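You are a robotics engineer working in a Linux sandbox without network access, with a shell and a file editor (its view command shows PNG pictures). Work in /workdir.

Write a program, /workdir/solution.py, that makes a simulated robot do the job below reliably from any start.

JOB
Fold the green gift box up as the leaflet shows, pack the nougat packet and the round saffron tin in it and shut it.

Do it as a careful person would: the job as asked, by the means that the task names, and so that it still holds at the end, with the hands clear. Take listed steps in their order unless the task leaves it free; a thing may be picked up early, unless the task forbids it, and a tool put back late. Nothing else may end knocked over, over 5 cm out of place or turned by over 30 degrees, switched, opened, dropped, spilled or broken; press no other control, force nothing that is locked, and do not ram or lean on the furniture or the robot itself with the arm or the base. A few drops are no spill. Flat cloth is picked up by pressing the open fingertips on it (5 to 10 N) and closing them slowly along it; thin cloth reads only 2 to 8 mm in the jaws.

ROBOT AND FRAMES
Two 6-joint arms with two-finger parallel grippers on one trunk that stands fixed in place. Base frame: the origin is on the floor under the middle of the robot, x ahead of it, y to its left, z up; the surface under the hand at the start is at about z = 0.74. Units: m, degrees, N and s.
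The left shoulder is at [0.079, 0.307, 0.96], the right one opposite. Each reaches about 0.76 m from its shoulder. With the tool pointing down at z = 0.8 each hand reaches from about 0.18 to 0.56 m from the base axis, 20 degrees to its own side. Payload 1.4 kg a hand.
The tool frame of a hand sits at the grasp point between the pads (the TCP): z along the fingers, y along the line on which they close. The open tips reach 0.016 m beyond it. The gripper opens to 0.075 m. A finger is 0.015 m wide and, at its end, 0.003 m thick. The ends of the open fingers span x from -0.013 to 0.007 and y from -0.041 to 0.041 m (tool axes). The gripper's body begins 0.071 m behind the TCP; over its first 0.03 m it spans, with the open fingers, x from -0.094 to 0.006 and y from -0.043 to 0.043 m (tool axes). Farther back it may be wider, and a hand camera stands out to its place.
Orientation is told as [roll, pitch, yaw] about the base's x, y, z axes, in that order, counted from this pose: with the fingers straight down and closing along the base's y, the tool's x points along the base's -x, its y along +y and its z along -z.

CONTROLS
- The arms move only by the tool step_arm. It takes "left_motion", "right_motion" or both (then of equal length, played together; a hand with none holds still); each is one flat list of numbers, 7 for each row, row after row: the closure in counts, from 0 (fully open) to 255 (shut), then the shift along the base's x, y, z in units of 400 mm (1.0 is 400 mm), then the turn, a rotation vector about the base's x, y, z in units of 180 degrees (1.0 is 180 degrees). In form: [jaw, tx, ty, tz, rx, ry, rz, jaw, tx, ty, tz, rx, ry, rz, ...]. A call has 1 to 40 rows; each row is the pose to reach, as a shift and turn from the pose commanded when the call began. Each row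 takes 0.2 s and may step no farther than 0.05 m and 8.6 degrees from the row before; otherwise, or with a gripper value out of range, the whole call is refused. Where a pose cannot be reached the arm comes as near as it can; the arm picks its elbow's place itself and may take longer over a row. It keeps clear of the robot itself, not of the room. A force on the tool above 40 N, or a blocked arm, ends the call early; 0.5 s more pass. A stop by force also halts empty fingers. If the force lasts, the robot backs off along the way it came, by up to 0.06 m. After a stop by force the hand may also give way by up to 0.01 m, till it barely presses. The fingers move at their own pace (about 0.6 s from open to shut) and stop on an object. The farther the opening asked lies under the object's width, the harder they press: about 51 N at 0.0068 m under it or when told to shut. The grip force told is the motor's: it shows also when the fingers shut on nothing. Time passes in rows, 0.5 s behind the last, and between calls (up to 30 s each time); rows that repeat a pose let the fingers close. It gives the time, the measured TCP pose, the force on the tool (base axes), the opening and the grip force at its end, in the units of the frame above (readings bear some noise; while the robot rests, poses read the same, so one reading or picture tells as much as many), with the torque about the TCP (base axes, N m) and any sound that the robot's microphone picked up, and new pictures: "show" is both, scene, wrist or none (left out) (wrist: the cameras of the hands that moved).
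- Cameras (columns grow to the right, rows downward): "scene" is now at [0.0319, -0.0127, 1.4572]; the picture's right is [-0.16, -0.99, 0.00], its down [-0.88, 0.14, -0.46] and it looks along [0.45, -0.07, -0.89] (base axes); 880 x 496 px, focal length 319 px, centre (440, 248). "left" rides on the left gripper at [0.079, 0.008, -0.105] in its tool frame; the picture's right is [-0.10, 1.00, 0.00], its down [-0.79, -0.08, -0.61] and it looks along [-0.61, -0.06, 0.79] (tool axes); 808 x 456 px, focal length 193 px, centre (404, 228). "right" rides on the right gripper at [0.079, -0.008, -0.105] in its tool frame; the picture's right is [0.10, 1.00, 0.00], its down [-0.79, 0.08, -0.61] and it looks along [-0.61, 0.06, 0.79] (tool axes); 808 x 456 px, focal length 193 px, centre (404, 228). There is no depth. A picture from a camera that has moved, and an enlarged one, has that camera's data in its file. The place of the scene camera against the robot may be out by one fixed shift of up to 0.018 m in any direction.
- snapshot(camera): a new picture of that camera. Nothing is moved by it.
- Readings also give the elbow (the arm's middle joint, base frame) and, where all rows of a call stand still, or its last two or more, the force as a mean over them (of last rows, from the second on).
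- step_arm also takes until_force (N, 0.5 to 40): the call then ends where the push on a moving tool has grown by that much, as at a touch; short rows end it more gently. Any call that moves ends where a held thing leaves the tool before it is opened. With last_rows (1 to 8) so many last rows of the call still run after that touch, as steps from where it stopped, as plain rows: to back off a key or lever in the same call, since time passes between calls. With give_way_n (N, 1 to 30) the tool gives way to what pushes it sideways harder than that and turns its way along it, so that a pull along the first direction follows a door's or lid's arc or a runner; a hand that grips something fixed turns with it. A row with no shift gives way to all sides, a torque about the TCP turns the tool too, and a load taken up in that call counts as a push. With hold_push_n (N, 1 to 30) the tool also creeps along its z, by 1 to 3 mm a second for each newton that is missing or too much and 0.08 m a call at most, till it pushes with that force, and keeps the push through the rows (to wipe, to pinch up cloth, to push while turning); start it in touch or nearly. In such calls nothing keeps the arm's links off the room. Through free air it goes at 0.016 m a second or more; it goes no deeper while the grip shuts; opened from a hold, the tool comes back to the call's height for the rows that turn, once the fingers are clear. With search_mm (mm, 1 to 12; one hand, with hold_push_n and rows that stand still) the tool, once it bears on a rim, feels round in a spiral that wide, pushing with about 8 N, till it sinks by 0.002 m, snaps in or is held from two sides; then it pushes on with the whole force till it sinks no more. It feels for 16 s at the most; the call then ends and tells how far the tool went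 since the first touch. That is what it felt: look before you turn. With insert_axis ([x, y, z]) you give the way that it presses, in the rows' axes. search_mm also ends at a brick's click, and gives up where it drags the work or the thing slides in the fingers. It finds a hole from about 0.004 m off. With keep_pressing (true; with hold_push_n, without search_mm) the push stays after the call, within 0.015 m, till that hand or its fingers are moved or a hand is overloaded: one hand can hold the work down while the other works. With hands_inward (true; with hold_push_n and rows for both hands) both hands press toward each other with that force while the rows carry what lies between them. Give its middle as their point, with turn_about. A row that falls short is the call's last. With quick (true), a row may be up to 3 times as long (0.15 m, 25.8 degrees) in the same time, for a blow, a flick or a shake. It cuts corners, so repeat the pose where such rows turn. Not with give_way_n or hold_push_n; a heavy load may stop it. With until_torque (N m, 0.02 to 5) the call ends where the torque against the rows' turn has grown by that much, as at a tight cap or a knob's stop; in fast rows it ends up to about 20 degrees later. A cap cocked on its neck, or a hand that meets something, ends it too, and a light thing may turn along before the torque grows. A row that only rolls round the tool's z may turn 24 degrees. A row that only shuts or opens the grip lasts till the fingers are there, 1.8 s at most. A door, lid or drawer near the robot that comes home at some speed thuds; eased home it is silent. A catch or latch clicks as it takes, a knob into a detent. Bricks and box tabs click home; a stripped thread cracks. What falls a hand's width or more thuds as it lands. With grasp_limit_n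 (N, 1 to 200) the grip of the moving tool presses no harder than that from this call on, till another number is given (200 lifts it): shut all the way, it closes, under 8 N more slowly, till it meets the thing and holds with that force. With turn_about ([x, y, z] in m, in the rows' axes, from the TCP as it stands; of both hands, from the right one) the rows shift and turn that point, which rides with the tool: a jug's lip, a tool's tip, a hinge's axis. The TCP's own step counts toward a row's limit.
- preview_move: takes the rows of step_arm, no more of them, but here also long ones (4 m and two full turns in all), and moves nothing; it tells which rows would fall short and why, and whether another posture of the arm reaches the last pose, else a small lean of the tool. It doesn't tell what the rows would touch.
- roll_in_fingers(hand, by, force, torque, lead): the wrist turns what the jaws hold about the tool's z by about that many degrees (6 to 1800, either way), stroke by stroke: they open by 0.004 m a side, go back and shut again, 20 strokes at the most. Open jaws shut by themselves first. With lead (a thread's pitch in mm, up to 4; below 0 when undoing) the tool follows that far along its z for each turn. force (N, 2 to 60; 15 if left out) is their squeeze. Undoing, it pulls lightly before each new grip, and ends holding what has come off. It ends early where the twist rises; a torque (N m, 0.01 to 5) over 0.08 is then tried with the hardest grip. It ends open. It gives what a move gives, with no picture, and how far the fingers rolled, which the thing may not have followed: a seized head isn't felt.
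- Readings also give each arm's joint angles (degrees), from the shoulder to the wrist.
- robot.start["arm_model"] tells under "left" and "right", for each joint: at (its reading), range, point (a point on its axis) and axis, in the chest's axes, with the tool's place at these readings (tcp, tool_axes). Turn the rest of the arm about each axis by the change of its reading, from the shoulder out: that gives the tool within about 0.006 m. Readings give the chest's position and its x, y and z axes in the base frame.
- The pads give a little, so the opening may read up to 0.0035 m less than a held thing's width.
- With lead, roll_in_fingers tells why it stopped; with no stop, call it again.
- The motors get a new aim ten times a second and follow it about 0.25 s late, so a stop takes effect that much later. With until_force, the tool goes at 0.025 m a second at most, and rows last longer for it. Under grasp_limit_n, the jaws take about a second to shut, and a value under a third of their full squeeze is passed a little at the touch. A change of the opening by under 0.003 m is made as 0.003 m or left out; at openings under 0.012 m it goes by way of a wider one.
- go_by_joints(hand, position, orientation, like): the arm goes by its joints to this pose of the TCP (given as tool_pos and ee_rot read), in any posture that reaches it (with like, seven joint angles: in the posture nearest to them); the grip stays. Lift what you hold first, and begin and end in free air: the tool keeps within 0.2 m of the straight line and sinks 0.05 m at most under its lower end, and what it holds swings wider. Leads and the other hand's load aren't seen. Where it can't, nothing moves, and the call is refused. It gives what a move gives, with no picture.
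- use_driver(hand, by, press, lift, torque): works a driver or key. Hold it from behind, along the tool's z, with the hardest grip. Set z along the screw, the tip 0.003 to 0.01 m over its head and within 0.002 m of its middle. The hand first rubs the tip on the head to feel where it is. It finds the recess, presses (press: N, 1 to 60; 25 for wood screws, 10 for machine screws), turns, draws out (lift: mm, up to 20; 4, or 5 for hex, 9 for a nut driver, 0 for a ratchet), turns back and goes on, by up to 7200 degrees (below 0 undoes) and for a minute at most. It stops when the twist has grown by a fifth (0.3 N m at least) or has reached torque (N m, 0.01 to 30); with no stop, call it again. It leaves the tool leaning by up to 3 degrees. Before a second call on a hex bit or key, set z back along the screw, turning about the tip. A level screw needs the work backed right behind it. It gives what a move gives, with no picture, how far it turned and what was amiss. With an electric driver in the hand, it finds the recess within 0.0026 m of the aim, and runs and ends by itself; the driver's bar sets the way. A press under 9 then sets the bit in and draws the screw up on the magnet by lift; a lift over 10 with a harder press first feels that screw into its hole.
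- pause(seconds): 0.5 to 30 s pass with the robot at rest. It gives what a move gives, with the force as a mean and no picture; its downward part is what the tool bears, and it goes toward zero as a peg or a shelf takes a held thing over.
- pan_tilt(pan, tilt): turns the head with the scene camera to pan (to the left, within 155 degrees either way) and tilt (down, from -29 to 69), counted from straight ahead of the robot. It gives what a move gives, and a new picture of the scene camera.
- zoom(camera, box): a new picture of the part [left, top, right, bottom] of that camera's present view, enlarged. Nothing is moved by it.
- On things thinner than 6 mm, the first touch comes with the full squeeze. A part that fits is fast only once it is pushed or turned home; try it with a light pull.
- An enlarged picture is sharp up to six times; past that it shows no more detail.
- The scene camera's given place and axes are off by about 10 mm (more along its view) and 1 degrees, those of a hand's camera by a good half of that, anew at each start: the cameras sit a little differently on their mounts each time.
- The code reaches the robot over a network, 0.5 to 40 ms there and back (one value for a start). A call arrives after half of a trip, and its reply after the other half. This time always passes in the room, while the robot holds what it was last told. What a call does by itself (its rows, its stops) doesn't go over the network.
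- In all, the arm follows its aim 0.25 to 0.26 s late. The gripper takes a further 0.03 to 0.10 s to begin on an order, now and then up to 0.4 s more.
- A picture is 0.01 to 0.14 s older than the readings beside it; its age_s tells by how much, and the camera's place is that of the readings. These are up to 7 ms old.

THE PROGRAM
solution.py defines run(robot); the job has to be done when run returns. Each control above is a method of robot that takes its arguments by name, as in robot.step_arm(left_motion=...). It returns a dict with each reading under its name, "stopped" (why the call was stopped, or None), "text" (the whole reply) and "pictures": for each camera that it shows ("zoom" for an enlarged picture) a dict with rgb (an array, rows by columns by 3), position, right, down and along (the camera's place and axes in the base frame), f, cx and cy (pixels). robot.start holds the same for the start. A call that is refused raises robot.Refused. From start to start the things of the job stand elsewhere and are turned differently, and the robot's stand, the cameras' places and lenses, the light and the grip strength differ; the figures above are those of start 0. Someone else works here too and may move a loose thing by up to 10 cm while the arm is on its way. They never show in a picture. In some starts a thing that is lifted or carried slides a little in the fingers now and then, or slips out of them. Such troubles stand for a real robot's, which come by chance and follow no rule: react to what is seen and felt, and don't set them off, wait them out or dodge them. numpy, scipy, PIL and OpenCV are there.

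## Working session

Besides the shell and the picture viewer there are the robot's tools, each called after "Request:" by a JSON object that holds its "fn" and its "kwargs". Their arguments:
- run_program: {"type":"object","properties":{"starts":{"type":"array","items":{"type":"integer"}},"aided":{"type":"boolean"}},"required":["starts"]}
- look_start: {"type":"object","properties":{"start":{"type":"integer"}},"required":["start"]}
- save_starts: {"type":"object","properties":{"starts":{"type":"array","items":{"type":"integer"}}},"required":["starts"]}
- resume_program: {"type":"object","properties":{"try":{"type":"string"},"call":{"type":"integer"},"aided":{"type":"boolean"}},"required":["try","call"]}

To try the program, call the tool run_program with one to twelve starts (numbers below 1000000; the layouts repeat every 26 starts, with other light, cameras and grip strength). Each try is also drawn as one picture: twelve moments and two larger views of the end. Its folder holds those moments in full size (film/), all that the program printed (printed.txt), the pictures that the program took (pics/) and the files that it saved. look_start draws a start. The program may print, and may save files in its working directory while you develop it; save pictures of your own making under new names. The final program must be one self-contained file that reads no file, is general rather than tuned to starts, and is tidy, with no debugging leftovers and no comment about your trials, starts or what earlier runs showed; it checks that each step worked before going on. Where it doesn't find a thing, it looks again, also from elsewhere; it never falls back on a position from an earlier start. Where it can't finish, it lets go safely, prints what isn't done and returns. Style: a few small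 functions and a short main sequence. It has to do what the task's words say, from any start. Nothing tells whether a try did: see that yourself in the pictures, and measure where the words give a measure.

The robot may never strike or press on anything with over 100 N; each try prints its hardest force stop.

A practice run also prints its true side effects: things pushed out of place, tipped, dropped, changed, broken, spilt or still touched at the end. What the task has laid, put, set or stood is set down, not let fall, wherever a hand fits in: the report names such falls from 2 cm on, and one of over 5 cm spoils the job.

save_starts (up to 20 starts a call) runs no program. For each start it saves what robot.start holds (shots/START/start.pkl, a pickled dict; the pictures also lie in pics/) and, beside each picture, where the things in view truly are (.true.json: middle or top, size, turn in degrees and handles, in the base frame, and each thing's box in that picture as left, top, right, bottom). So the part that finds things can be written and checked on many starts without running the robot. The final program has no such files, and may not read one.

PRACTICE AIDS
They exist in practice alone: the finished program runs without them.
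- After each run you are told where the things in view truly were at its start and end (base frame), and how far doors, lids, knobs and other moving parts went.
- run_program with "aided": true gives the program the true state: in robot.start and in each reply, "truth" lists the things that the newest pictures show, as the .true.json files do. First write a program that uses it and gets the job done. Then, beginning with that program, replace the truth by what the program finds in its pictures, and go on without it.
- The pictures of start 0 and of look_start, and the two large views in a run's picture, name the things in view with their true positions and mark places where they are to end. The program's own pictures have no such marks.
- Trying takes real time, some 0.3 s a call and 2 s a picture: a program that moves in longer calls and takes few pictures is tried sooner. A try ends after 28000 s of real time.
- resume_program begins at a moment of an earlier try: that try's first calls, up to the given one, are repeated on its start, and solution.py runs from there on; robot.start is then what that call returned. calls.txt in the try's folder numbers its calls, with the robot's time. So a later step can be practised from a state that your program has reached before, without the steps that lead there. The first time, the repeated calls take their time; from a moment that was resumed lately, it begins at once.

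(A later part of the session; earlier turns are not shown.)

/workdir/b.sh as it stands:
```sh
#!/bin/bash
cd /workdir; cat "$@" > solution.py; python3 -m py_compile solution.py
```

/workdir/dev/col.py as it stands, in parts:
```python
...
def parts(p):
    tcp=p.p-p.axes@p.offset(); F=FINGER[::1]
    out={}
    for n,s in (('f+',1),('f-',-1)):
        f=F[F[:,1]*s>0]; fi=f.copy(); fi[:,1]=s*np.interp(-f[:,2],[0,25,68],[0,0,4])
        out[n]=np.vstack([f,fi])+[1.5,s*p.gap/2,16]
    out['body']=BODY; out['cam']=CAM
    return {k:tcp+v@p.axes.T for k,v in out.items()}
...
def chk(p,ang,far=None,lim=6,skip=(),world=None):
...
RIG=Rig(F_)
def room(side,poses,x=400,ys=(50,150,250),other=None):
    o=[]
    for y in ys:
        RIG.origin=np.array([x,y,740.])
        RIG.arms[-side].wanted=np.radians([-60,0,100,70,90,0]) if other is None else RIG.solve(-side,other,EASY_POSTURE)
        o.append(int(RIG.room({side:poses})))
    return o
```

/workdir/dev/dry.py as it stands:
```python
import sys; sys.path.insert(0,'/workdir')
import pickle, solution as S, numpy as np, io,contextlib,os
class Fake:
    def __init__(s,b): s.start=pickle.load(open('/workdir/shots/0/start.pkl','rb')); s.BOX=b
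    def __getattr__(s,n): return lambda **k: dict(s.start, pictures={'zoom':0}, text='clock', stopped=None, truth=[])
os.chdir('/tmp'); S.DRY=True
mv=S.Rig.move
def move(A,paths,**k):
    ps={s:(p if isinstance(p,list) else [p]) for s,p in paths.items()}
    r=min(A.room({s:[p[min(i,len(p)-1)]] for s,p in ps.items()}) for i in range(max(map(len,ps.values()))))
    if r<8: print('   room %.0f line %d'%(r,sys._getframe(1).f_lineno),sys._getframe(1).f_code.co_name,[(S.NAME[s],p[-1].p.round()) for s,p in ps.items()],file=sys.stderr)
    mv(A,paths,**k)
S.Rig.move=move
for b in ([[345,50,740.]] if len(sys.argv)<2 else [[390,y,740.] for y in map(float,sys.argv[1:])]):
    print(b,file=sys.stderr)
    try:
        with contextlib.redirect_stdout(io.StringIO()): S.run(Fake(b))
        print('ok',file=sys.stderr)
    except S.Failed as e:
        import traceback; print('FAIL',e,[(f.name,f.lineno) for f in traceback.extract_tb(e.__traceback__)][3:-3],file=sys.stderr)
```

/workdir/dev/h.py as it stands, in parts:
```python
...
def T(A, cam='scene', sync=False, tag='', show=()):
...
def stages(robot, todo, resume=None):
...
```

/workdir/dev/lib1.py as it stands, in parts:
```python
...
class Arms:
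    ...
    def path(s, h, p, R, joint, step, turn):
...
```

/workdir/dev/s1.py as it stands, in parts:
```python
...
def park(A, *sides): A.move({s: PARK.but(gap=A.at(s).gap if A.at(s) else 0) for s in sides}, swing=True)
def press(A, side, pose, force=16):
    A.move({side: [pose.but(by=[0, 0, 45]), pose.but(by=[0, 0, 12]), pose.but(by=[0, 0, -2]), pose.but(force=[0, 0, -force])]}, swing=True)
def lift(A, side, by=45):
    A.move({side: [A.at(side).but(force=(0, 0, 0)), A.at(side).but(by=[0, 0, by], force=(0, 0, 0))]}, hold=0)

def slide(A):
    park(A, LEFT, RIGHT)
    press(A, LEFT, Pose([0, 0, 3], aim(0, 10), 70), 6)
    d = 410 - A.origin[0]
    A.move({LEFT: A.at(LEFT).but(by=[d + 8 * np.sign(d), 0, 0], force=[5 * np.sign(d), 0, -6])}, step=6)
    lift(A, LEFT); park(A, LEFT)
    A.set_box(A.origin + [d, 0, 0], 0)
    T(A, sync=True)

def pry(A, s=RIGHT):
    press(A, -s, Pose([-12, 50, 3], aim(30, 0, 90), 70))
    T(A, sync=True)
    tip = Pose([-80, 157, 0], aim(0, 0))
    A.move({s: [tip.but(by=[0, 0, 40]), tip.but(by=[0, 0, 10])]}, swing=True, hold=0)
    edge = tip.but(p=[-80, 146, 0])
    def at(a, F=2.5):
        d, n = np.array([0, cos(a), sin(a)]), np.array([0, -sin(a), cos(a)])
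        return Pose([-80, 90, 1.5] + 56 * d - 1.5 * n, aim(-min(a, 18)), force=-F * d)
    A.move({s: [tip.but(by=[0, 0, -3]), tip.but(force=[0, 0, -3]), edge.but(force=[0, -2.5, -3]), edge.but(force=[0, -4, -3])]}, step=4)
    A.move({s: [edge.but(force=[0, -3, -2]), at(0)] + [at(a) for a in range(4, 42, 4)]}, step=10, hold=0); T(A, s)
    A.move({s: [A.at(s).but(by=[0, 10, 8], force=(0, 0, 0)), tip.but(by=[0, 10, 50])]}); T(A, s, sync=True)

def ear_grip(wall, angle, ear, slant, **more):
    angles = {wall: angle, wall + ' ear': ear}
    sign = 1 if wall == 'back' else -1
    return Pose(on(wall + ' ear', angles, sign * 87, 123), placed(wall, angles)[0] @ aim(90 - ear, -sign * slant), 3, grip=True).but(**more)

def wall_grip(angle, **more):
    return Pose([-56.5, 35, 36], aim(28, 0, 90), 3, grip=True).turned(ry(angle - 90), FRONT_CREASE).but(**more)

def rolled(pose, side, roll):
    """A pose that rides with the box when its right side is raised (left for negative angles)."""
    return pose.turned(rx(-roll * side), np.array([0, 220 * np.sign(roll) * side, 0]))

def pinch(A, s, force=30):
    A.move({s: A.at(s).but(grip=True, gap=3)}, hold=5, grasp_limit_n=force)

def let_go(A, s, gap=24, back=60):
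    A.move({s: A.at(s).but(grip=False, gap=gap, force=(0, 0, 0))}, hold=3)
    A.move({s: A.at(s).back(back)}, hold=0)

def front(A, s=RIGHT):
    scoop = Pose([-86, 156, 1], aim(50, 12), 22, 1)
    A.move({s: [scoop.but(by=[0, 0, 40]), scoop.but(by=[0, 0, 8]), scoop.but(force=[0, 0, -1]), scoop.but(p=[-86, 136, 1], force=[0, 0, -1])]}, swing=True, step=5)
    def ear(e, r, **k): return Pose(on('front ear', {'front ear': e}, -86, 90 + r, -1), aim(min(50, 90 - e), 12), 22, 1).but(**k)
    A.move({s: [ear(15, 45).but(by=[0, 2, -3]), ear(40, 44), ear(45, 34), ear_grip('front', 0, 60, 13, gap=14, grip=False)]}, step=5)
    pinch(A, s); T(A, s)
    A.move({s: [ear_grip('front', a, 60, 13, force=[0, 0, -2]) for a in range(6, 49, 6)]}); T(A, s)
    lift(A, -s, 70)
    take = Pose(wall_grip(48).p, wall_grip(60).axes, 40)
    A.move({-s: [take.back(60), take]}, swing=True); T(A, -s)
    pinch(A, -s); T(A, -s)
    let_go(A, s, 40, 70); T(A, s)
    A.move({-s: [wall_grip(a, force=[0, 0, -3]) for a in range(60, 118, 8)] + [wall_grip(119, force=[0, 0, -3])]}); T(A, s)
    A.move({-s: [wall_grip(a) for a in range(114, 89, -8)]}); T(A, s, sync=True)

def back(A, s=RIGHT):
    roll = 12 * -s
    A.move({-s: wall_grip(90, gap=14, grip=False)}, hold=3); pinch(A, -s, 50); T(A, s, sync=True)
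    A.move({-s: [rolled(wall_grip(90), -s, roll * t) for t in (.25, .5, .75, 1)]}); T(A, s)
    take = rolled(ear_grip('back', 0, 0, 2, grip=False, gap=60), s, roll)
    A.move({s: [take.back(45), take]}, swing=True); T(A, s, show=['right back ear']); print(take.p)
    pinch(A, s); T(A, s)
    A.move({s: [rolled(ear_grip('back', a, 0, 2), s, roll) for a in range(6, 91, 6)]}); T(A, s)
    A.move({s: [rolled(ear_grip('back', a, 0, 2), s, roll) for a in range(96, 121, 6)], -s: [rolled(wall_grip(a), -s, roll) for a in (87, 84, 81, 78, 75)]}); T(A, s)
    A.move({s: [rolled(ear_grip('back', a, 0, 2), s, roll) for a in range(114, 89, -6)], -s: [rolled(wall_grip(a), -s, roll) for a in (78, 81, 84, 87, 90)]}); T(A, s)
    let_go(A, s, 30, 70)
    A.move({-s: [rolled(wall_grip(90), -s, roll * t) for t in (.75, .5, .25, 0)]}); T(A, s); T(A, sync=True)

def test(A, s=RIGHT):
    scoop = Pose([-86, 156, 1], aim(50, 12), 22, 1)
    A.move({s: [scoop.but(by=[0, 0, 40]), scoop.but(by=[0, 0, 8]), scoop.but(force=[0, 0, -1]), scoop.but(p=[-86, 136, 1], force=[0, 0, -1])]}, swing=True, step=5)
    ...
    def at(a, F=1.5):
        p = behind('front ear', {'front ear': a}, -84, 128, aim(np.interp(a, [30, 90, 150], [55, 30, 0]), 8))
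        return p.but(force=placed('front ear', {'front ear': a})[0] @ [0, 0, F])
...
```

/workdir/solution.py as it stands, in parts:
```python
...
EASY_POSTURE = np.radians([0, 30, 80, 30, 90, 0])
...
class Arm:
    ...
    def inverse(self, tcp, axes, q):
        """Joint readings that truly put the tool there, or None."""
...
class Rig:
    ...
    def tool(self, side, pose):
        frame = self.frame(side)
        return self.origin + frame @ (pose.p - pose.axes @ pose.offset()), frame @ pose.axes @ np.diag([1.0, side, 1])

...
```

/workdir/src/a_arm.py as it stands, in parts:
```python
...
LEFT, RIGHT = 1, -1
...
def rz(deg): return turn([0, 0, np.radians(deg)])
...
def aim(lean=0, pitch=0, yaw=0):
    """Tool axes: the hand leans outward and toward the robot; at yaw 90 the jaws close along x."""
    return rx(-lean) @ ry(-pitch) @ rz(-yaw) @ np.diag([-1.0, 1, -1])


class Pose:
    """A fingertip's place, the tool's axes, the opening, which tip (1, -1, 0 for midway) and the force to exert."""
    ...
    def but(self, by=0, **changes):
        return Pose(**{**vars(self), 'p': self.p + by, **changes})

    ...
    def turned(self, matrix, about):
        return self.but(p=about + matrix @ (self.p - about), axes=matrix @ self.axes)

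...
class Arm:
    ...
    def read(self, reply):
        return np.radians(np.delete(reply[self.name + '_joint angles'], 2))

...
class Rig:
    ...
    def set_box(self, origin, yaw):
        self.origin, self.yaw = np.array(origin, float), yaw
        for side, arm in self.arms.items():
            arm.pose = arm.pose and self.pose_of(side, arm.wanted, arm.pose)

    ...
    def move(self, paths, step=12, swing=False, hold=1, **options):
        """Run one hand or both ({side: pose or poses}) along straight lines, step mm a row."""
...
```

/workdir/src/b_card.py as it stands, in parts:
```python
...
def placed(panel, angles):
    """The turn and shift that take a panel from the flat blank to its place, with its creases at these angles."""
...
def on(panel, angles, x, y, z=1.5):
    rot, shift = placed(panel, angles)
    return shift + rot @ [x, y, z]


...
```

```bash
cd /workdir; python3 - <<'E'
s=open('dev/s1.py').read()
s=s[:s.index('    let_go(A, s, 40, 70); T(A, s)')]+'''    let_go(A, s, 40, 70)
    A.move({-s: wall_grip(58)}); T(A, s, sync=True)

def back(A, s=RIGHT):
    roll = 12 * -s
    A.move({-s: [rolled(wall_grip(58), -s, roll * t) for t in (.25, .5, .75, 1)]})
    take = rolled(ear_grip('back', 0, 0, 2, grip=False, gap=66), s, roll).but(by=[0, 0, -15])
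    A.move({s: [take.back(45), take]}, swing=True); T(A, s, show=['right back ear']); print(take.p)
    pinch(A, s, 50); T(A, s)
    def go(angles):
        f = lambda a: np.array([0, 0, 0.012 * a])
        A.move({s: [rolled(ear_grip('back', a, 0, 2, force=f(a)), s, roll) for a in angles], -s: [rolled(wall_grip(58, force=-f(a)), -s, roll) for a in angles]}); T(A, s)
    go(range(6, 121, 6)); go(range(126, 151, 6)); go(range(156, 175, 6)); go(range(168, 84, -6))
    let_go(A, s, 40, 70); T(A, s)
    A.move({-s: [rolled(wall_grip(58), -s, roll * t) for t in (.75, .5, .25, 0)]}); T(A, sync=True)

def run(robot):
    stages(robot, [front, back], ('025_start0', 'pry'))
'''
s=s.replace("Pose([-56.5, 35, 36], aim(28, 0, 90)","Pose([-56.5, 58, 36], aim(38, 0, 90)")
open('dev/s1.py','w').write(s)
E
./b.sh src/a_arm.py src/b_card.py dev/h.py dev/s1.py; python3 dev/dry.py
```

```text
[345, 50, 740.0]
   room -11 line 401 front [('right', array([-86., 136.,   1.]))]
   room -11 line 403 front [('right', array([-87., 106.,  30.]))]
   room -11 line 393 pinch [('right', array([-87., 106.,  30.]))]
   room 3 line 405 front [('right', array([-56., 106.,  43.]))]
   room -99 line 421 go [('right', array([ 26., 115.,  76.])), ('left', array([-75.,  68.,  64.]))]
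FAIL the right hand cannot reach [ 26. 115.  76.] [('back', 422), ('go', 421), ('move', 12)]
```

```bash
cd /workdir; cat > /tmp/t2.py <<'E'
import sys; sys.path.insert(0,'/workdir/dev')
from col import *
from solution import ear_grip, rolled, wall_grip
for y in (50,150,250):
  RIG.origin=np.array([400,y,740.])
  for e,phi in ((0,2),(0,-8),(-15,2),(-15,-8)):
    o=[]
    for a in (0,90,150,165,175):
        q=RIG.arms[-1].inverse(*RIG.tool(-1,rolled(ear_grip('back',a,e*(a>90),phi),-1,12)),EASY_POSTURE)
        o.append('-' if q is None else str(np.degrees(q[3:]).round(0)))
    print(y,e,phi,*o)
E
python3 /tmp/t2.py
```

```text
50 0 2 [16. 13. 23.] [ -6.  18. -52.] [ -35.   19. -104.] - -
50 0 -8 [-28.  19.  50.] [-49.  10. -24.] - - -
50 -15 2 [16. 13. 23.] [ -6.  18. -52.] - - -
50 -15 -8 [-28.  19.  50.] [-49.  10. -24.] - - -
150 0 2 [-20.  20.  55.] [-29.  27. -29.] [-55.  31. -83.] [-61.  31. -97.] [ -65.   31. -106.]
150 0 -8 [-42.  29.  66.] [-62.  23. -10.] [-54.  19. -83.] [ -48.   19. -104.] [ -45.   19. -118.]
150 -15 2 [-20.  20.  55.] [-29.  27. -29.] [  -5.   33. -107.] [ -17.   37. -117.] -
150 -15 -8 [-42.  29.  66.] [-62.  23. -10.] - - -
250 0 2 [-25.  29.  68.] [-31.  37. -19.] [-53.  43. -75.] [-59.  43. -89.] [-62.  43. -99.]
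250 0 -8 [-40.  39.  73.] [-57.  34.  -6.] [-57.  30. -73.] [-54.  30. -91.] [ -52.   30. -103.]
250 -15 2 [-25.  29.  68.] [-31.  37. -19.] [-12.  41. -93.] [ -20.   46. -105.] [ -27.   48. -112.]
250 -15 -8 [-40.  39.  73.] [-57.  34.  -6.] [ -5.  29. -98.] [  -8.   34. -112.] -
```

```bash
cd /workdir; python3 - <<'E'
s=open('dev/s1.py').read()
a=s.index('def slide(');b=s.index('def pry(')
s=s[:a]+'''def slide(A):
    park(A, LEFT, RIGHT)
    press(A, LEFT, Pose([0, 0, 3], aim(0, 10), 70), 6)
    d = np.array([415, max(A.origin[1], 140), 740]) - A.origin
    u = d / np.linalg.norm(d)
    A.move({LEFT: A.at(LEFT).but(by=d + 8 * u, force=5 * u + [0, 0, -6])}, step=6)
    lift(A, LEFT); 
    A.set_box(A.origin + d, 0); park(A, LEFT)
    T(A, sync=True)

'''+s[b:]
s=s.replace("[front, back], ('025_start0', 'pry')","[slide, pry, front, back]")
open('dev/s1.py','w').write(s)
E
./b.sh src/a_arm.py src/b_card.py dev/h.py dev/s1.py; python3 dev/dry.py
```

```text
[345, 50, 740.0]
   room 4 line 398 let_go [('right', array([-22., 141.,  95.]))]
ok
```

Request:
{"fn": "run_program", "kwargs": {"starts": [0], "aided": true}}

```text
start 0: the program ran to its end; ended at 40 s after 15 calls; force stops 0; side effects: gift box is still touched; picture: runs/030_start0/film.png
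truly, at the start (base frame, m): green gift box middle [0.345, 0.05, 0.741], turned -90.0 degrees; nougat packet middle [0.385, -0.315, 0.756], turned -75.0 degrees; green gift box inside top [0.349, 0.05, 0.743], turned -90.0 degrees; round saffron tin middle [0.296, -0.338, 0.756], turned -75.0 degrees; sweets board middle [0.339, -0.327, 0.744], turned -75.0 degrees; green gift box left inner wall middle [0.345, 0.238, 0.741], turned to 0.0 degrees (shut 90.0, open 0.0); green gift box left wall top middle [0.345, 0.206, 0.741], turned to 0.0 degrees (shut 90.0, open 0.0); green gift box right inner wall middle [0.345, -0.138, 0.741], turned to 0.0 degrees (shut 90.0, open 0.0); green gift box left outer wall middle [0.345, 0.173, 0.741], turned to -0.0 degrees (shut 90.0, open 0.0); green gift box right wall top middle [0.345, -0.106, 0.741], turned to 0.0 degrees (shut 90.0, open 0.0); green gift box left front ear middle [0.26, 0.165, 0.741], turned to -0.0 degrees (shut 90.0, open 0.0); green gift box right outer wall middle [0.345, -0.073, 0.741], turned to -0.0 degrees (shut 90.0, open 0.0); green gift box left back ear middle [0.43, 0.165, 0.741], turned to 0.0 degrees (shut 90.0, open 0.0); green gift box right back ear middle [0.43, -0.065, 0.741], turned to 0.0 degrees (shut 90.0, open 0.0); green gift box right front ear middle [0.26, -0.065, 0.741], turned to -0.0 degrees (shut 90.0, open 0.0); green gift box right lid wing middle [0.516, -0.054, 0.741], turned to 0.0 degrees (shut 90.0, open 0.0)
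truly, at the end (base frame, m): green gift box middle [0.398, 0.118, 0.741], turned -96.0 degrees; nougat packet middle [0.385, -0.315, 0.756], turned -75.0 degrees; green gift box inside top [0.402, 0.117, 0.743], turned -96.0 degrees; round saffron tin middle [0.296, -0.338, 0.756], turned -75.0 degrees; green gift box right front ear middle [0.301, 0.013, 0.744], turned to 6.4 degrees (shut 90.0, open 0.0); green gift box left outer wall middle [0.411, 0.24, 0.742], turned to 0.0 degrees (shut 90.0, open 0.0); green gift box left front ear middle [0.326, 0.241, 0.742], turned to 0.0 degrees (shut 90.0, open 0.0); green gift box front wall middle [0.313, 0.127, 0.741], turned to 0.0 degrees (shut 90.0, open 0.0); green gift box left wall top middle [0.414, 0.273, 0.742], turned to 0.0 degrees (shut 90.0, open 0.0); green gift box right wall top middle [0.381, -0.037, 0.742], turned to -0.0 degrees (shut 90.0, open 0.0); green gift box right inner wall middle [0.378, -0.069, 0.742], turned to -0.0 degrees (shut 90.0, open 0.0); green gift box right outer wall middle [0.385, -0.005, 0.742], turned to 0.0 degrees (shut 90.0, open 0.0); green gift box left back ear middle [0.494, 0.223, 0.742], turned to 0.0 degrees (shut 90.0, open 0.0); green gift box back wall middle [0.483, 0.109, 0.742], turned to 0.0 degrees (shut 90.0, open 0.0); green gift box left inner wall middle [0.418, 0.305, 0.742], turned to 0.0 degrees (shut 90.0, open 0.0); green gift box right back ear middle [0.47, -0.005, 0.742], turned to 0.0 degrees (shut 90.0, open 0.0)
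truly, parts that move: green gift box left inner wall turns from 90 (shut) to 0 (open) degrees: 0 at the start, 0 to 0 on the way, 0 at the end; green gift box left wall top turns from 90 (shut) to 0 (open) degrees: 0 at the start, 0 to 0 on the way, 0 at the end; green gift box right inner wall turns from 90 (shut) to 0 (open) degrees: 0 at the start, 0 to 0 on the way, -0 at the end; green gift box left outer wall turns from 90 (shut) to 0 (open) degrees: -0 at the start, -0 to -0 on the way, 0 at the end; green gift box right wall top turns from 90 (shut) to 0 (open) degrees: 0 at the start, 0 to 0 on the way, -0 at the end; green gift box left front ear turns from 90 (shut) to 0 (open) degrees: -0 at the start, -0 to -0 on the way, 0 at the end; green gift box right outer wall turns from 90 (shut) to 0 (open) degrees: -0 at the start, -0 to -0 on the way, 0 at the end; green gift box left back ear turns from 90 (shut) to 0 (open) degrees: 0 at the start, 0 to 0 on the way, 0 at the end
T6  box [-17. -22.   1.] -6.0 tilt 0 | l[-0.  1. -1.] w70 r[-1. -1. -1.] w0
== slide ends at call 6
T8  box [0. 0. 1.] 0.0 tilt 0 | l[-4.  1. -1.] w70 r[-1. -1. -1.] w0
T12  RFE=6 box [0. 0. 1.] 0.0 tilt 0 | l[-5.  1. -1.] w70 r[  5. -14.  -2.] w0
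T14  RFE=6 box [0. 0. 1.] 0.0 tilt 0 | l[-5.  1. -1.] w70 r[-1.  2. -3.] w0
== pry ends at call 14
  !15 ["right hand out of reach, approached as far as the arm can: row 21 (row 21: the arm would meet the robot's body; short by 0.004 m and 1.0 degrees)"]
FAILED a move ended early: head pan, tilt: [-9.3, 62.6] [('front', 402)]
```

```bash
cd /workdir; python3 - <<'E'
s=open('dev/s1.py').read()
a=s.index('def slide(');b=s.index('def pry(')
s=s[:a]+'''def slide(A):
    park(A, LEFT, RIGHT)
    goal = np.array([415, max(A.origin[1], 140), 740])
    for _ in range(3):
        d = rz(-A.yaw) @ (goal - A.origin)
        if np.linalg.norm(d) < 9 and abs(A.yaw) < 4: break
        press(A, LEFT, Pose([0, 0, 3], aim(0, 10), 70), 5)
        u = d / np.linalg.norm(d)
        A.move({LEFT: [A.at(LEFT).but(force=4 * u + [0, 0, -5]), A.at(LEFT).turned(rz(-1.2 * A.yaw), np.zeros(3)).but(by=1.2 * d + 3 * u, force=4 * u + [0, 0, -5])]}, step=10)
        lift(A, LEFT, 70); A.set_box(goal, 0)
        T(A, sync=True)

'''+s[b:]
open('dev/s1.py','w').write(s)
E
./b.sh src/a_arm.py src/b_card.py dev/h.py dev/s1.py; python3 dev/dry.py
```

```text
[345, 50, 740.0]
   room 4 line 400 let_go [('right', array([-22., 141.,  95.]))]
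ok
```

Request:
{"fn": "run_program", "kwargs": {"starts": [0], "aided": true}}

```text
start 0: the program ran to its end; ended at 113 s after 55 calls; force stops 0; side effects: gift box front is still touched; picture: runs/031_start0/film.png
truly, at the start (base frame, m): green gift box middle [0.345, 0.05, 0.741], turned -90.0 degrees; nougat packet middle [0.385, -0.315, 0.756], turned -75.0 degrees; green gift box inside top [0.349, 0.05, 0.743], turned -90.0 degrees; round saffron tin middle [0.296, -0.338, 0.756], turned -75.0 degrees; sweets board middle [0.339, -0.327, 0.744], turned -75.0 degrees; green gift box left inner wall middle [0.345, 0.238, 0.741], turned to 0.0 degrees (shut 90.0, open 0.0); green gift box left wall top middle [0.345, 0.206, 0.741], turned to 0.0 degrees (shut 90.0, open 0.0); green gift box right inner wall middle [0.345, -0.138, 0.741], turned to 0.0 degrees (shut 90.0, open 0.0); green gift box left outer wall middle [0.345, 0.173, 0.741], turned to -0.0 degrees (shut 90.0, open 0.0); green gift box right wall top middle [0.345, -0.106, 0.741], turned to 0.0 degrees (shut 90.0, open 0.0); green gift box left front ear middle [0.26, 0.165, 0.741], turned to -0.0 degrees (shut 90.0, open 0.0); green gift box right outer wall middle [0.345, -0.073, 0.741], turned to -0.0 degrees (shut 90.0, open 0.0); green gift box left back ear middle [0.43, 0.165, 0.741], turned to 0.0 degrees (shut 90.0, open 0.0); green gift box right back ear middle [0.43, -0.065, 0.741], turned to 0.0 degrees (shut 90.0, open 0.0); green gift box right front ear middle [0.26, -0.065, 0.741], turned to -0.0 degrees (shut 90.0, open 0.0); green gift box right lid wing middle [0.516, -0.054, 0.741], turned to 0.0 degrees (shut 90.0, open 0.0)
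truly, at the end (base frame, m): green gift box middle [0.429, 0.139, 0.748], turned -93.0 degrees; nougat packet middle [0.385, -0.315, 0.756], turned -75.0 degrees; green gift box inside top [0.433, 0.139, 0.749], turned -93.0 degrees; round saffron tin middle [0.296, -0.338, 0.756], turned -75.0 degrees; green gift box left front ear middle [0.363, 0.256, 0.779], turned to 0.2 degrees (shut 90.0, open 0.0); green gift box front wall middle [0.356, 0.141, 0.773], turned to 54.4 degrees (shut 90.0, open 0.0); green gift box left outer wall middle [0.435, 0.262, 0.756], turned to 0.8 degrees (shut 90.0, open 0.0); green gift box right inner wall middle [0.419, -0.049, 0.742], turned to -0.1 degrees (shut 90.0, open 0.0); green gift box left wall top middle [0.437, 0.294, 0.758], turned to 0.8 degrees (shut 90.0, open 0.0); green gift box right wall top middle [0.421, -0.016, 0.742], turned to 0.0 degrees (shut 90.0, open 0.0); green gift box right outer wall middle [0.423, 0.016, 0.742], turned to 3.4 degrees (shut 90.0, open 0.0); green gift box left inner wall middle [0.439, 0.326, 0.761], turned to 0.6 degrees (shut 90.0, open 0.0); green gift box right back ear middle [0.508, 0.02, 0.742], turned to 3.1 degrees (shut 90.0, open 0.0); green gift box right front ear middle [0.362, 0.03, 0.773], turned to 33.9 degrees (shut 90.0, open 0.0); green gift box left back ear middle [0.52, 0.249, 0.754], turned to 1.4 degrees (shut 90.0, open 0.0); green gift box back wall middle [0.515, 0.135, 0.747], turned to 1.1 degrees (shut 90.0, open 0.0)
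truly, parts that move: green gift box left inner wall turns from 90 (shut) to 0 (open) degrees: 0 at the start, 0 to 0.6 on the way, 0.6 at the end; green gift box left wall top turns from 90 (shut) to 0 (open) degrees: 0 at the start, 0 to 0.8 on the way, 0.8 at the end; green gift box right inner wall turns from 90 (shut) to 0 (open) degrees: 0 at the start, -0.8 to 0 on the way, -0.1 at the end; green gift box left outer wall turns from 90 (shut) to 0 (open) degrees: -0 at the start, -0 to 2.4 on the way, 0.8 at the end; green gift box right wall top turns from 90 (shut) to 0 (open) degrees: 0 at the start, -1.4 to 0 on the way, 0 at the end; green gift box left front ear turns from 90 (shut) to 0 (open) degrees: -0 at the start, -0 to 0.2 on the way, 0.2 at the end; green gift box right outer wall turns from 90 (shut) to 0 (open) degrees: -0 at the start, -0.8 to 3.4 on the way, 3.4 at the end; green gift box left back ear turns from 90 (shut) to 0 (open) degrees: 0 at the start, 0 to 1.4 on the way, 1.4 at the end
T5  box [-17. -28.   2.] -4.0 tilt 0 | l[ 0.  2. -5.] w70 r[-1. -1. -1.] w0
T9  box [ 1. -5.  1.] -5.0 tilt 0 | l[ 1.  4. -2.] w70 r[-1. -0. -1.] w0
T13  box [0. 3. 2.] -5.0 tilt 0 | l[ 1.  4. -4.] w70 r[-2. -1. -1.] w0
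== slide ends at call 13
T16  box [0. 0. 1.] 0.0 tilt 0 | l[-6.  1. -1.] w70 r[-1. -1. -1.] w0
T20  RFE=7 box [0. 0. 1.] 0.0 tilt 0 | l[-5.  1. -1.] w70 r[  6. -13.  -3.] w0
T22  RFE=7 box [0. 0. 1.] 0.0 tilt 0 | l[-5.  1. -1.] w70 r[ 0.  4. -3.] w0
== pry ends at call 22
T26  RFE=60 box [0. 0. 2.] 0.0 tilt 0 | l[-5.  1. -1.] w70 r[ 1. -2.  2.] w2
T28  FW=47 RFE=61 box [0. 0. 1.] 0.0 tilt 0 | l[-5.  1. -1.] w70 r[-1.  2. -3.] w2
T31  FW=46 RFE=61 box [1. 0. 2.] 0.0 tilt 0 | l[-3. -1. -2.] w40 r[-1.  3. -3.] w2
T33  BW=2 FW=49 RFE=60 box [ 5. -4.  4.] -1.0 tilt 2 | l[ 6. -2.  2.] w4 r[ 3.  4. -0.] w2
T37  BW=2 FW=54 RFE=34 box [ 6. -4.  4.] -1.0 tilt 2 | l[ 3. -2. -0.] w3 r[ 0.  1. -2.] w40
== front ends at call 37
T40  BW=6 FW=42 RFE=34 box [15. 16. 34.] 3.0 tilt 14 right back ear@[102. -94.  26.] | l[8. 4. 3.] w3 r[0. 0. 3.] w66
[ 87.  115.2  57.8]
T42  BW=6 FW=42 RFE=34 box [15. 16. 34.] 3.0 tilt 14 | l[8. 4. 3.] w3 r[ 1. -0.  4.] w0
T44  BW=6 FW=43 RFE=34 box [13. 16. 35.] 3.0 tilt 14 | l[7. 4. 4.] w3 r[ 3. -3.  6.] w0
T46  BW=6 FW=43 RFE=34 box [13. 16. 35.] 3.0 tilt 14 | l[7. 4. 4.] w3 r[ 4. -3. 13.] w0
T48  BW=6 FW=43 RFE=34 box [13. 16. 35.] 3.0 tilt 14 | l[6. 4. 4.] w3 r[ 4. -2. 14.] w0
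T50  BW=6 FW=43 RFE=34 box [12. 16. 35.] 3.0 tilt 14 | l[6. 4. 4.] w3 r[ 2. -2.  9.] w0
T53  BW=6 FW=43 RFE=34 box [12. 16. 35.] 3.0 tilt 14 | l[6. 4. 4.] w3 r[-1.  2. -5.] w40
T55  FW=54 RBE=3 RFE=34 ROW=3 box [8. 0. 8.] 3.0 tilt 3 | l[ 1. -6.  5.] w3 r[-3.  2. -6.] w40
== back ends at call 55
```

```bash
cd /workdir; cat > /tmp/t3.py <<'E'
import sys; sys.path.insert(0,'/workdir/dev')
from col import *
def ear(a,e,phi,x=92,y=122,gap=3):
    an={'back':a,'back ear':e,'front':45,'front ear':32}
    return Pose(on('back ear',an,x,y),placed('back',an)[0]@aim(90-e,-phi),gap),an
for x in (390,):
  for phi in (-5,25,32,40):
    print('phi',phi)
    for a,e in (((0,40),(0,60),(45,50),(55,45),(22,32)) if phi<0 else ((22,32),(50,20),(75,5),(90,0),(110,-10),(130,-20),(150,-30),(170,-35),(170,-20))):
        p,an=ear(a,e,phi); print('  ',a,e,room(RIGHT,[p],x,(50,100,150,250)),chk(p,an,{**an,'back ear':0,'front ear':0},skip=['back ear']))
E
python3 /tmp/t3.py
```

```text
phi -5
   0 40 [123, 130, 138, 145] 
   0 60 [164, 162, 154, -99] 
   45 50 [110, 112, 115, 118] 
   55 45 [54, 60, 71, 93] table/cam:-16 inner/cam:-1
   22 32 [110, 124, 139, 155] 
phi 25
   22 32 [79, 96, 104, -99] 
   50 20 [92, 98, 106, 123] 
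   75 5 [74, 82, 93, 114] table/cam:-9
   90 0 [76, 86, 98, 122] table/cam:-8
   110 -10 [82, 93, 105, 129] table/cam:-4
   130 -20 [43, 75, 99, 132] 
   150 -30 [3, 29, 49, 76] 
   170 -35 [-99, 3, 18, 39] front ear/f+:5 front ear/f-:-0
   170 -20 [20, 22, 33, 42] front ear/f+:2 front ear/f-:3 inner/body:5
phi 32
   22 32 [-99, -99, -99, -99] 
   50 20 [103, 106, 111, 124] 
   75 5 [93, 99, 107, 124] wing/f+:-1 wing/f-:6
   90 0 [98, 106, 116, 137] wing/f+:2 wing/f-:2
   110 -10 [106, 117, 129, 151] wing/f-:0
   130 -20 [60, 86, 106, 134] 
   150 -30 [21, 43, 60, 83] 
   170 -35 [-99, 15, 28, 44] front ear/f+:-0 front ear/f-:-1
   170 -20 [-99, 4, 18, 28] front ear/f+:-1 front ear/f-:-1 table/body:5 inner/body:4
phi 40
   22 32 [-99, -99, -99, -99] 
   50 20 [95, 107, 113, -99] wing/f+:1
   75 5 [114, 119, 124, 137] wing/f+:-1 wing/f-:4
   90 0 [122, 130, 138, 155] wing/f+:1 wing/f-:1 wing/body:6
   110 -10 [116, 141, 156, 174] wing/f-:-1
   130 -20 [75, 97, 114, 132] wing/f-:1
   150 -30 [37, 56, 70, 84] wing/f-:5
   170 -35 [8, 13, 18, 26] front ear/f+:-1 front ear/f-:-1
   170 -20 [-99, -99, 4, 13] front ear/f+:-1 front ear/f-:-1 wing/f-:1 table/body:-1 inner/body:2
```

```bash
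cd /workdir; python3 - <<'E'
s=open('dev/s1.py').read()
s=s[:s.index('    A.move({-s: wall_grip(58)}); T(A, s, sync=True)')]+'''    A.move({-s: [wall_grip(a) for a in range(60, 91, 10)]})
    A.move({-s: wall_grip(90, gap=12, grip=False)}, hold=2); pinch(A, -s, 200); T(A, s, sync=True)

def back(A, s=RIGHT):
    roll = 12 * -s
    A.move({-s: [rolled(wall_grip(90 - 10 * t), -s, roll * t) for t in (.25, .5, .75, 1)]})
    take = rolled(ear_grip('back', 0, 0, 2, grip=False, gap=70), s, roll).but(by=[0, 0, -10])
    A.move({s: [take.back(45), take]}, swing=True); T(A, s, show=['right back ear']); print(take.p)
    pinch(A, s, 200); T(A, s)
    def go(angles):
        f = lambda a: np.array([0, 0, -0.012 * a])
        A.move({s: [rolled(ear_grip('back', a, 0, 2, force=f(a)), s, roll) for a in angles], -s: [rolled(wall_grip(np.interp(a, [90, 140], [88, 55]), force=-f(a)), -s, roll) for a in angles]}); T(A, s, show=['right back ear', 'front wall'])
    go(range(6, 121, 6)); go(range(126, 151, 6)); go(range(156, 175, 6)); go(range(168, 84, -6))
    let_go(A, s, 40, 50); T(A, s)
    A.move({-s: [rolled(wall_grip(90), -s, roll * t) for t in (.75, .5, .25, 0)]}); T(A, sync=True)

def run(robot):
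    stages(robot, [front, back], ('031_start0', 'pry'))
'''
s=s.replace("Pose([-56.5, 58, 36], aim(38, 0, 90)","Pose([-56.5, 32, 33], aim(28, 0, 90)")
open('dev/s1.py','w').write(s)
E
./b.sh src/a_arm.py src/b_card.py dev/h.py dev/s1.py; python3 dev/dry.py
```

```text
[345, 50, 740.0]
   room -6 line 404 front [('right', array([-86., 136.,   1.]))]
   room -4 line 406 front [('right', array([-87., 106.,  30.]))]
   room -2 line 396 pinch [('right', array([-87., 106.,  30.]))]
ok
```

Request:
{"fn": "resume_program", "kwargs": {"try": "031_start0", "call": 22, "aided": true}}

```text
start 0: the program ran to its end; ended at 122 s after 35 calls; force stops 0; side effects: gift box front is still touched; picture: runs/032_start0/film.png
truly, at the start (base frame, m): green gift box middle [0.345, 0.05, 0.741], turned -90.0 degrees; nougat packet middle [0.385, -0.315, 0.756], turned -75.0 degrees; green gift box inside top [0.349, 0.05, 0.743], turned -90.0 degrees; round saffron tin middle [0.296, -0.338, 0.756], turned -75.0 degrees; sweets board middle [0.339, -0.327, 0.744], turned -75.0 degrees; green gift box left inner wall middle [0.345, 0.238, 0.741], turned to 0.0 degrees (shut 90.0, open 0.0); green gift box left wall top middle [0.345, 0.206, 0.741], turned to 0.0 degrees (shut 90.0, open 0.0); green gift box right inner wall middle [0.345, -0.138, 0.741], turned to 0.0 degrees (shut 90.0, open 0.0); green gift box left outer wall middle [0.345, 0.173, 0.741], turned to -0.0 degrees (shut 90.0, open 0.0); green gift box right wall top middle [0.345, -0.106, 0.741], turned to 0.0 degrees (shut 90.0, open 0.0); green gift box left front ear middle [0.26, 0.165, 0.741], turned to -0.0 degrees (shut 90.0, open 0.0); green gift box right outer wall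 middle [0.345, -0.073, 0.741], turned to -0.0 degrees (shut 90.0, open 0.0); green gift box left back ear middle [0.43, 0.165, 0.741], turned to 0.0 degrees (shut 90.0, open 0.0); green gift box right back ear middle [0.43, -0.065, 0.741], turned to 0.0 degrees (shut 90.0, open 0.0); green gift box right front ear middle [0.26, -0.065, 0.741], turned to -0.0 degrees (shut 90.0, open 0.0); green gift box right lid wing middle [0.516, -0.054, 0.741], turned to 0.0 degrees (shut 90.0, open 0.0)
truly, at the end (base frame, m): green gift box middle [0.433, 0.133, 0.746], turned -95.0 degrees; nougat packet middle [0.385, -0.315, 0.756], turned -75.0 degrees; green gift box inside top [0.437, 0.132, 0.747], turned -95.0 degrees; round saffron tin middle [0.296, -0.338, 0.756], turned -75.0 degrees; green gift box front wall middle [0.376, 0.137, 0.775], turned to 88.7 degrees (shut 90.0, open 0.0); green gift box left front ear middle [0.386, 0.251, 0.779], turned to 0.1 degrees (shut 90.0, open 0.0); green gift box right lid wing middle [0.53, 0.016, 0.844], turned to 1.0 degrees (shut 90.0, open 0.0); green gift box right back ear middle [0.488, 0.011, 0.767], turned to 0.8 degrees (shut 90.0, open 0.0); green gift box left outer wall middle [0.444, 0.255, 0.751], turned to 0.6 degrees (shut 90.0, open 0.0); green gift box right wall top middle [0.419, -0.022, 0.742], turned to 0.4 degrees (shut 90.0, open 0.0); green gift box right inner wall middle [0.416, -0.054, 0.742], turned to 0.1 degrees (shut 90.0, open 0.0); green gift box right outer wall middle [0.422, 0.01, 0.742], turned to 2.3 degrees (shut 90.0, open 0.0); green gift box back wall middle [0.5, 0.126, 0.773], turned to 68.4 degrees (shut 90.0, open 0.0); green gift box right front ear middle [0.38, 0.026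, 0.769], turned to 34.0 degrees (shut 90.0, open 0.0); green gift box left wall top middle [0.447, 0.288, 0.753], turned to 1.3 degrees (shut 90.0, open 0.0); green gift box left back ear middle [0.51, 0.24, 0.777], turned to -0.7 degrees (shut 90.0, open 0.0)
truly, parts that move: green gift box left inner wall turns from 90 (shut) to 0 (open) degrees: 0 at the start, 0 to 0.4 on the way, 0.4 at the end; green gift box left wall top turns from 90 (shut) to 0 (open) degrees: 0 at the start, 0 to 1.9 on the way, 1.3 at the end; green gift box right inner wall turns from 90 (shut) to 0 (open) degrees: 0 at the start, -0.4 to 0.1 on the way, 0.1 at the end; green gift box left outer wall turns from 90 (shut) to 0 (open) degrees: -0 at the start, -0.6 to 2.3 on the way, 0.6 at the end; green gift box right wall top turns from 90 (shut) to 0 (open) degrees: 0 at the start, -1.4 to 0.4 on the way, 0.4 at the end; green gift box left front ear turns from 90 (shut) to 0 (open) degrees: -0 at the start, -0 to 0.3 on the way, 0.1 at the end; green gift box right outer wall turns from 90 (shut) to 0 (open) degrees: -0 at the start, -2.6 to 2.3 on the way, 2.3 at the end; green gift box left back ear turns from 90 (shut) to 0 (open) degrees: 0 at the start, -1.2 to 1.1 on the way, -0.7 at the end
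T26  RFE=61 box [0. 0. 2.] 0.0 tilt 0 | l[-6.  1. -1.] w70 r[ 1. -2.  1.] w2
T28  FW=47 RFE=61 box [0. 0. 1.] 0.0 tilt 0 | l[-5.  1. -1.] w70 r[-2.  2. -4.] w2
T31  FW=46 RFE=61 box [1. 0. 2.] 0.0 tilt 0 | l[-1.  2. -2.] w40 r[-1.  2. -3.] w2
T33  BW=2 FW=49 RFE=60 box [ 7. -4.  4.] -1.0 tilt 2 | l[ 6. -0.  2.] w5 r[ 4.  4. -0.] w2
T39  BW=2 FW=82 RFE=34 box [14. -4.  3.] 0.0 tilt 2 | l[ 7. -1.  2.] w4 r[2. 1. 0.] w40
== front ends at call 39
T42  BW=5 FW=65 RFE=34 ROW=-3 box [11. 10. 35.] 1.0 tilt 14 right back ear@[  95. -104.   34.] | l[8. 4. 2.] w2 r[-0.  1.  3.] w69
[ 87.  115.2  62.8]
T44  FW=75 RBE=6 RFE=34 ROW=-2 box [12. 13. 45.] 2.0 tilt 7 | l[6. 5. 2.] w2 r[ 2.  1. -3.] w2
T46  BW=112 FW=76 RFE=34 ROW=-2 box [-6. 11. 48.] 2.0 tilt 11 front wall@[-73.  12.  70.] right back ear@[ 40. -96.  98.] | l[-9.  1. -4.] w2 r[ 0.  5. -5.] w2
T48  BW=136 FW=67 L=-8 RBE=-2 RFE=34 ROW=-2 box [-8. 12. 43.] 1.0 tilt 13 front wall@[-80.  12.  58.] right back ear@[ 27. -98.  86.] | l[-11.   2. -11.] w2 r[ 0.  4. -4.] w2
T50  BW=141 FW=84 L=-30 RBE=-9 RFE=34 ROW=-2 box [-12.  23.  48.] 3.0 tilt 25 front wall@[-81.  18.  48.] right back ear@[ 16. -92.  82.] | l[-11.   8. -15.] w3 r[-1. -2.  5.] w3
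T52  BW=86 FW=89 RBE=4 RFE=34 ROW=-2 box [ 5.  9. 51.] 2.0 tilt 8 front wall@[-54.  11.  79.] right back ear@[ 63. -99.  95.] | l[ 1. -0.  4.] w2 r[  4.  10. -13.] w2
T55  BW=69 FW=72 LOW=2 LWT=2 RFE=34 ROW=-2 box [ 1.  7. 34.] 1.0 tilt 17 | l[-1. -0.  4.] w2 r[-0.  0. -5.] w40
T57  BW=68 FW=89 RFE=34 ROW=2 box [ 4. -6.  6.] 0.0 tilt 2 | l[ 1. -7.  4.] w2 r[-4.  2. -8.] w40
== back ends at call 57
```

```bash
cd /workdir; cat > /tmp/t3.py <<'E'
import sys; sys.path.insert(0,'/workdir/dev')
from col import *
def ear(a,e,phi,x=93,y=121,gap=3):
    an={'back':a,'back ear':e}
    return Pose(on('back ear',an,x,y),placed('back',an)[0]@aim(90-e,-phi),gap),an
def low(p):
    return min(v[:,2].min() for v in parts(p).values())
for x,y in ((390,100),(390,250)):
  print(x,y)
  for phi in (-10,0,15,22,30,38):
    o=[]
    for a in (0,20,35,50,70,90,110,130,150,170):
        ok=[e for e in range(-40,71,10) if low(ear(a,e,phi)[0])>7 and room(RIGHT,[ear(a,e,phi)[0]],x,(y,))[0]>9 and (a<90 or e<=0)]
        o.append('%d:%s'%(a,'%d..%d'%(ok[0],ok[-1]) if ok else '-'))
    print(' phi',phi,*o)
E
python3 /tmp/t3.py
```

```text
390 100
 phi -10 0:30..70 20:30..70 35:50..70 50:70..70 70:- 90:- 110:- 130:- 150:- 170:-
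 phi 0 0:30..70 20:30..70 35:30..70 50:50..70 70:- 90:- 110:- 130:- 150:- 170:-
 phi 15 0:- 20:20..70 35:20..70 50:30..70 70:50..70 90:- 110:- 130:- 150:-20..-20 170:-
 phi 22 0:- 20:20..70 35:20..70 50:20..70 70:30..70 90:- 110:-30..-30 130:-30..-20 150:-30..-20 170:-20..-20
 phi 30 0:- 20:- 35:20..70 50:10..70 70:10..70 90:- 110:-30..-10 130:-40..-10 150:-40..-10 170:-30..-30
 phi 38 0:- 20:- 35:30..70 50:10..70 70:-10..70 90:-30..0 110:-40..0 130:-40..0 150:-40..-10 170:-40..-40
390 250
 phi -10 0:30..60 20:30..70 35:50..70 50:70..70 70:- 90:- 110:- 130:- 150:- 170:-
 phi 0 0:30..40 20:30..70 35:30..70 50:50..70 70:- 90:- 110:- 130:- 150:-30..-30 170:-30..-30
 phi 15 0:- 20:20..50 35:20..70 50:30..70 70:50..70 90:- 110:- 130:-40..-30 150:-40..-20 170:-40..-30
 phi 22 0:- 20:- 35:20..60 50:20..70 70:30..70 90:- 110:-30..-30 130:-40..-20 150:-40..-20 170:-40..-20
 phi 30 0:- 20:- 35:- 50:10..70 70:10..70 90:- 110:-40..-10 130:-40..-10 150:-40..-10 170:-40..-30
 phi 38 0:- 20:- 35:- 50:30..50 70:0..70 90:-20..0 110:-40..0 130:-40..0 150:-40..-10 170:-40..-30
```

```bash
cd /workdir; cat > /tmp/t3.py <<'E'
import sys; sys.path.insert(0,'/workdir/dev')
from col import *
def wing(a,e,phi,x=186,y=112,gap=3):
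    an={'back':a,'wing':e,'lid':0 if a<140 else 140-a}
    return Pose(on('wing',an,x,y),placed('lid',an)[0]@aim(90-e,-phi),gap),an
def low(p):
    return min(v[:,2].min() for v in parts(p).values())
for x,y in ((350,50),(350,150),(350,250),(400,50),(400,150),(400,250)):
  print(x,y,'pry',[(pt,room(RIGHT,[Pose([180,135,z],aim(l,pt)) for z,l in ((0,0),(30,-10))],x,(y,))[0]) for pt in (0,15,30,45)],'scoop',[(pt,room(RIGHT,[Pose([180,yy,1],aim(50,pt),22,1) for yy in (145,125)],x,(y,))[0]) for pt in (0,10,20,30)])
  for phi in (-20,-10,0):
    o=[]
    for a in (0,20,35,50,70,90,110,130,150,170):
        ok=[e for e in range(-30,61,10) if low(wing(a,e,phi)[0])>7 and room(RIGHT,[wing(a,e,phi)[0]],x,(y,))[0]>9]
        o.append('%d:%s'%(a,'%d..%d'%(ok[0],ok[-1]) if ok else '-'))
    print(' phi',phi,*o)
E
python3 /tmp/t3.py
```

```text
350 50 pry [(0, -99), (15, 81), (30, 177), (45, 175)] scoop [(0, 115), (10, 125), (20, 140), (30, 160)]
 phi -20 0:30..60 20:20..60 35:30..60 50:40..60 70:- 90:- 110:- 130:- 150:- 170:-
 phi -10 0:30..60 20:20..60 35:20..60 50:20..60 70:60..60 90:- 110:- 130:- 150:- 170:-
 phi 0 0:30..60 20:10..60 35:10..60 50:10..60 70:0..60 90:- 110:- 130:-10..-10 150:-10..-10 170:-
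350 150 pry [(0, -99), (15, -99), (30, 112), (45, 160)] scoop [(0, 114), (10, 141), (20, 163), (30, 181)]
 phi -20 0:30..60 20:20..60 35:30..60 50:30..60 70:- 90:- 110:- 130:- 150:- 170:-
 phi -10 0:30..60 20:20..60 35:20..60 50:20..60 70:40..60 90:- 110:- 130:-20..-20 150:-20..-20 170:-
 phi 0 0:30..40 20:10..60 35:10..60 50:10..60 70:0..60 90:-10..0 110:-20..-10 130:-30..-10 150:-30..-20 170:-30..-20
350 250 pry [(0, -99), (15, -99), (30, -99), (45, -99)] scoop [(0, -99), (10, 119), (20, 146), (30, 159)]
 phi -20 0:30..50 20:20..60 35:30..60 50:30..60 70:50..60 90:- 110:- 130:- 150:-30..-30 170:-
 phi -10 0:30..40 20:20..60 35:20..60 50:20..60 70:20..60 90:- 110:-20..-20 130:-30..-20 150:-30..-20 170:-30..-30
 phi 0 0:- 20:10..50 35:10..60 50:10..60 70:0..60 90:-20..40 110:-30..0 130:-30..-10 150:-30..-10 170:-30..-20
400 50 pry [(0, -99), (15, -99), (30, 150), (45, 182)] scoop [(0, -99), (10, 124), (20, 138), (30, 158)]
 phi -20 0:30..60 20:20..60 35:30..60 50:30..60 70:- 90:- 110:- 130:- 150:- 170:-
 phi -10 0:30..50 20:20..60 35:20..60 50:20..60 70:40..60 90:- 110:- 130:- 150:- 170:-
 phi 0 0:- 20:10..60 35:10..60 50:10..60 70:0..60 90:0..10 110:- 130:-10..-10 150:-10..-10 170:-
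400 150 pry [(0, -99), (15, -99), (30, -99), (45, 154)] scoop [(0, -99), (10, 104), (20, 145), (30, 162)]
 phi -20 0:30..60 20:20..60 35:30..60 50:30..60 70:- 90:- 110:- 130:- 150:- 170:-
 phi -10 0:30..40 20:20..60 35:20..60 50:20..60 70:20..60 90:- 110:- 130:-20..-20 150:-20..-20 170:-
 phi 0 0:- 20:10..60 35:10..60 50:10..60 70:0..60 90:-10..20 110:-20..0 130:-20..-10 150:-30..-10 170:-30..-20
400 250 pry [(0, -99), (15, -99), (30, -99), (45, -99)] scoop [(0, -99), (10, -99), (20, 105), (30, 132)]
 phi -20 0:30..40 20:20..60 35:30..60 50:30..60 70:50..60 90:- 110:- 130:- 150:- 170:-
 phi -10 0:- 20:20..50 35:20..60 50:20..60 70:20..60 90:- 110:-20..-20 130:-30..-20 150:-30..-20 170:-30..-30
 phi 0 0:- 20:- 35:10..60 50:10..60 70:0..60 90:-20..60 110:-30..0 130:-30..-10 150:-30..-10 170:-30..-20
```

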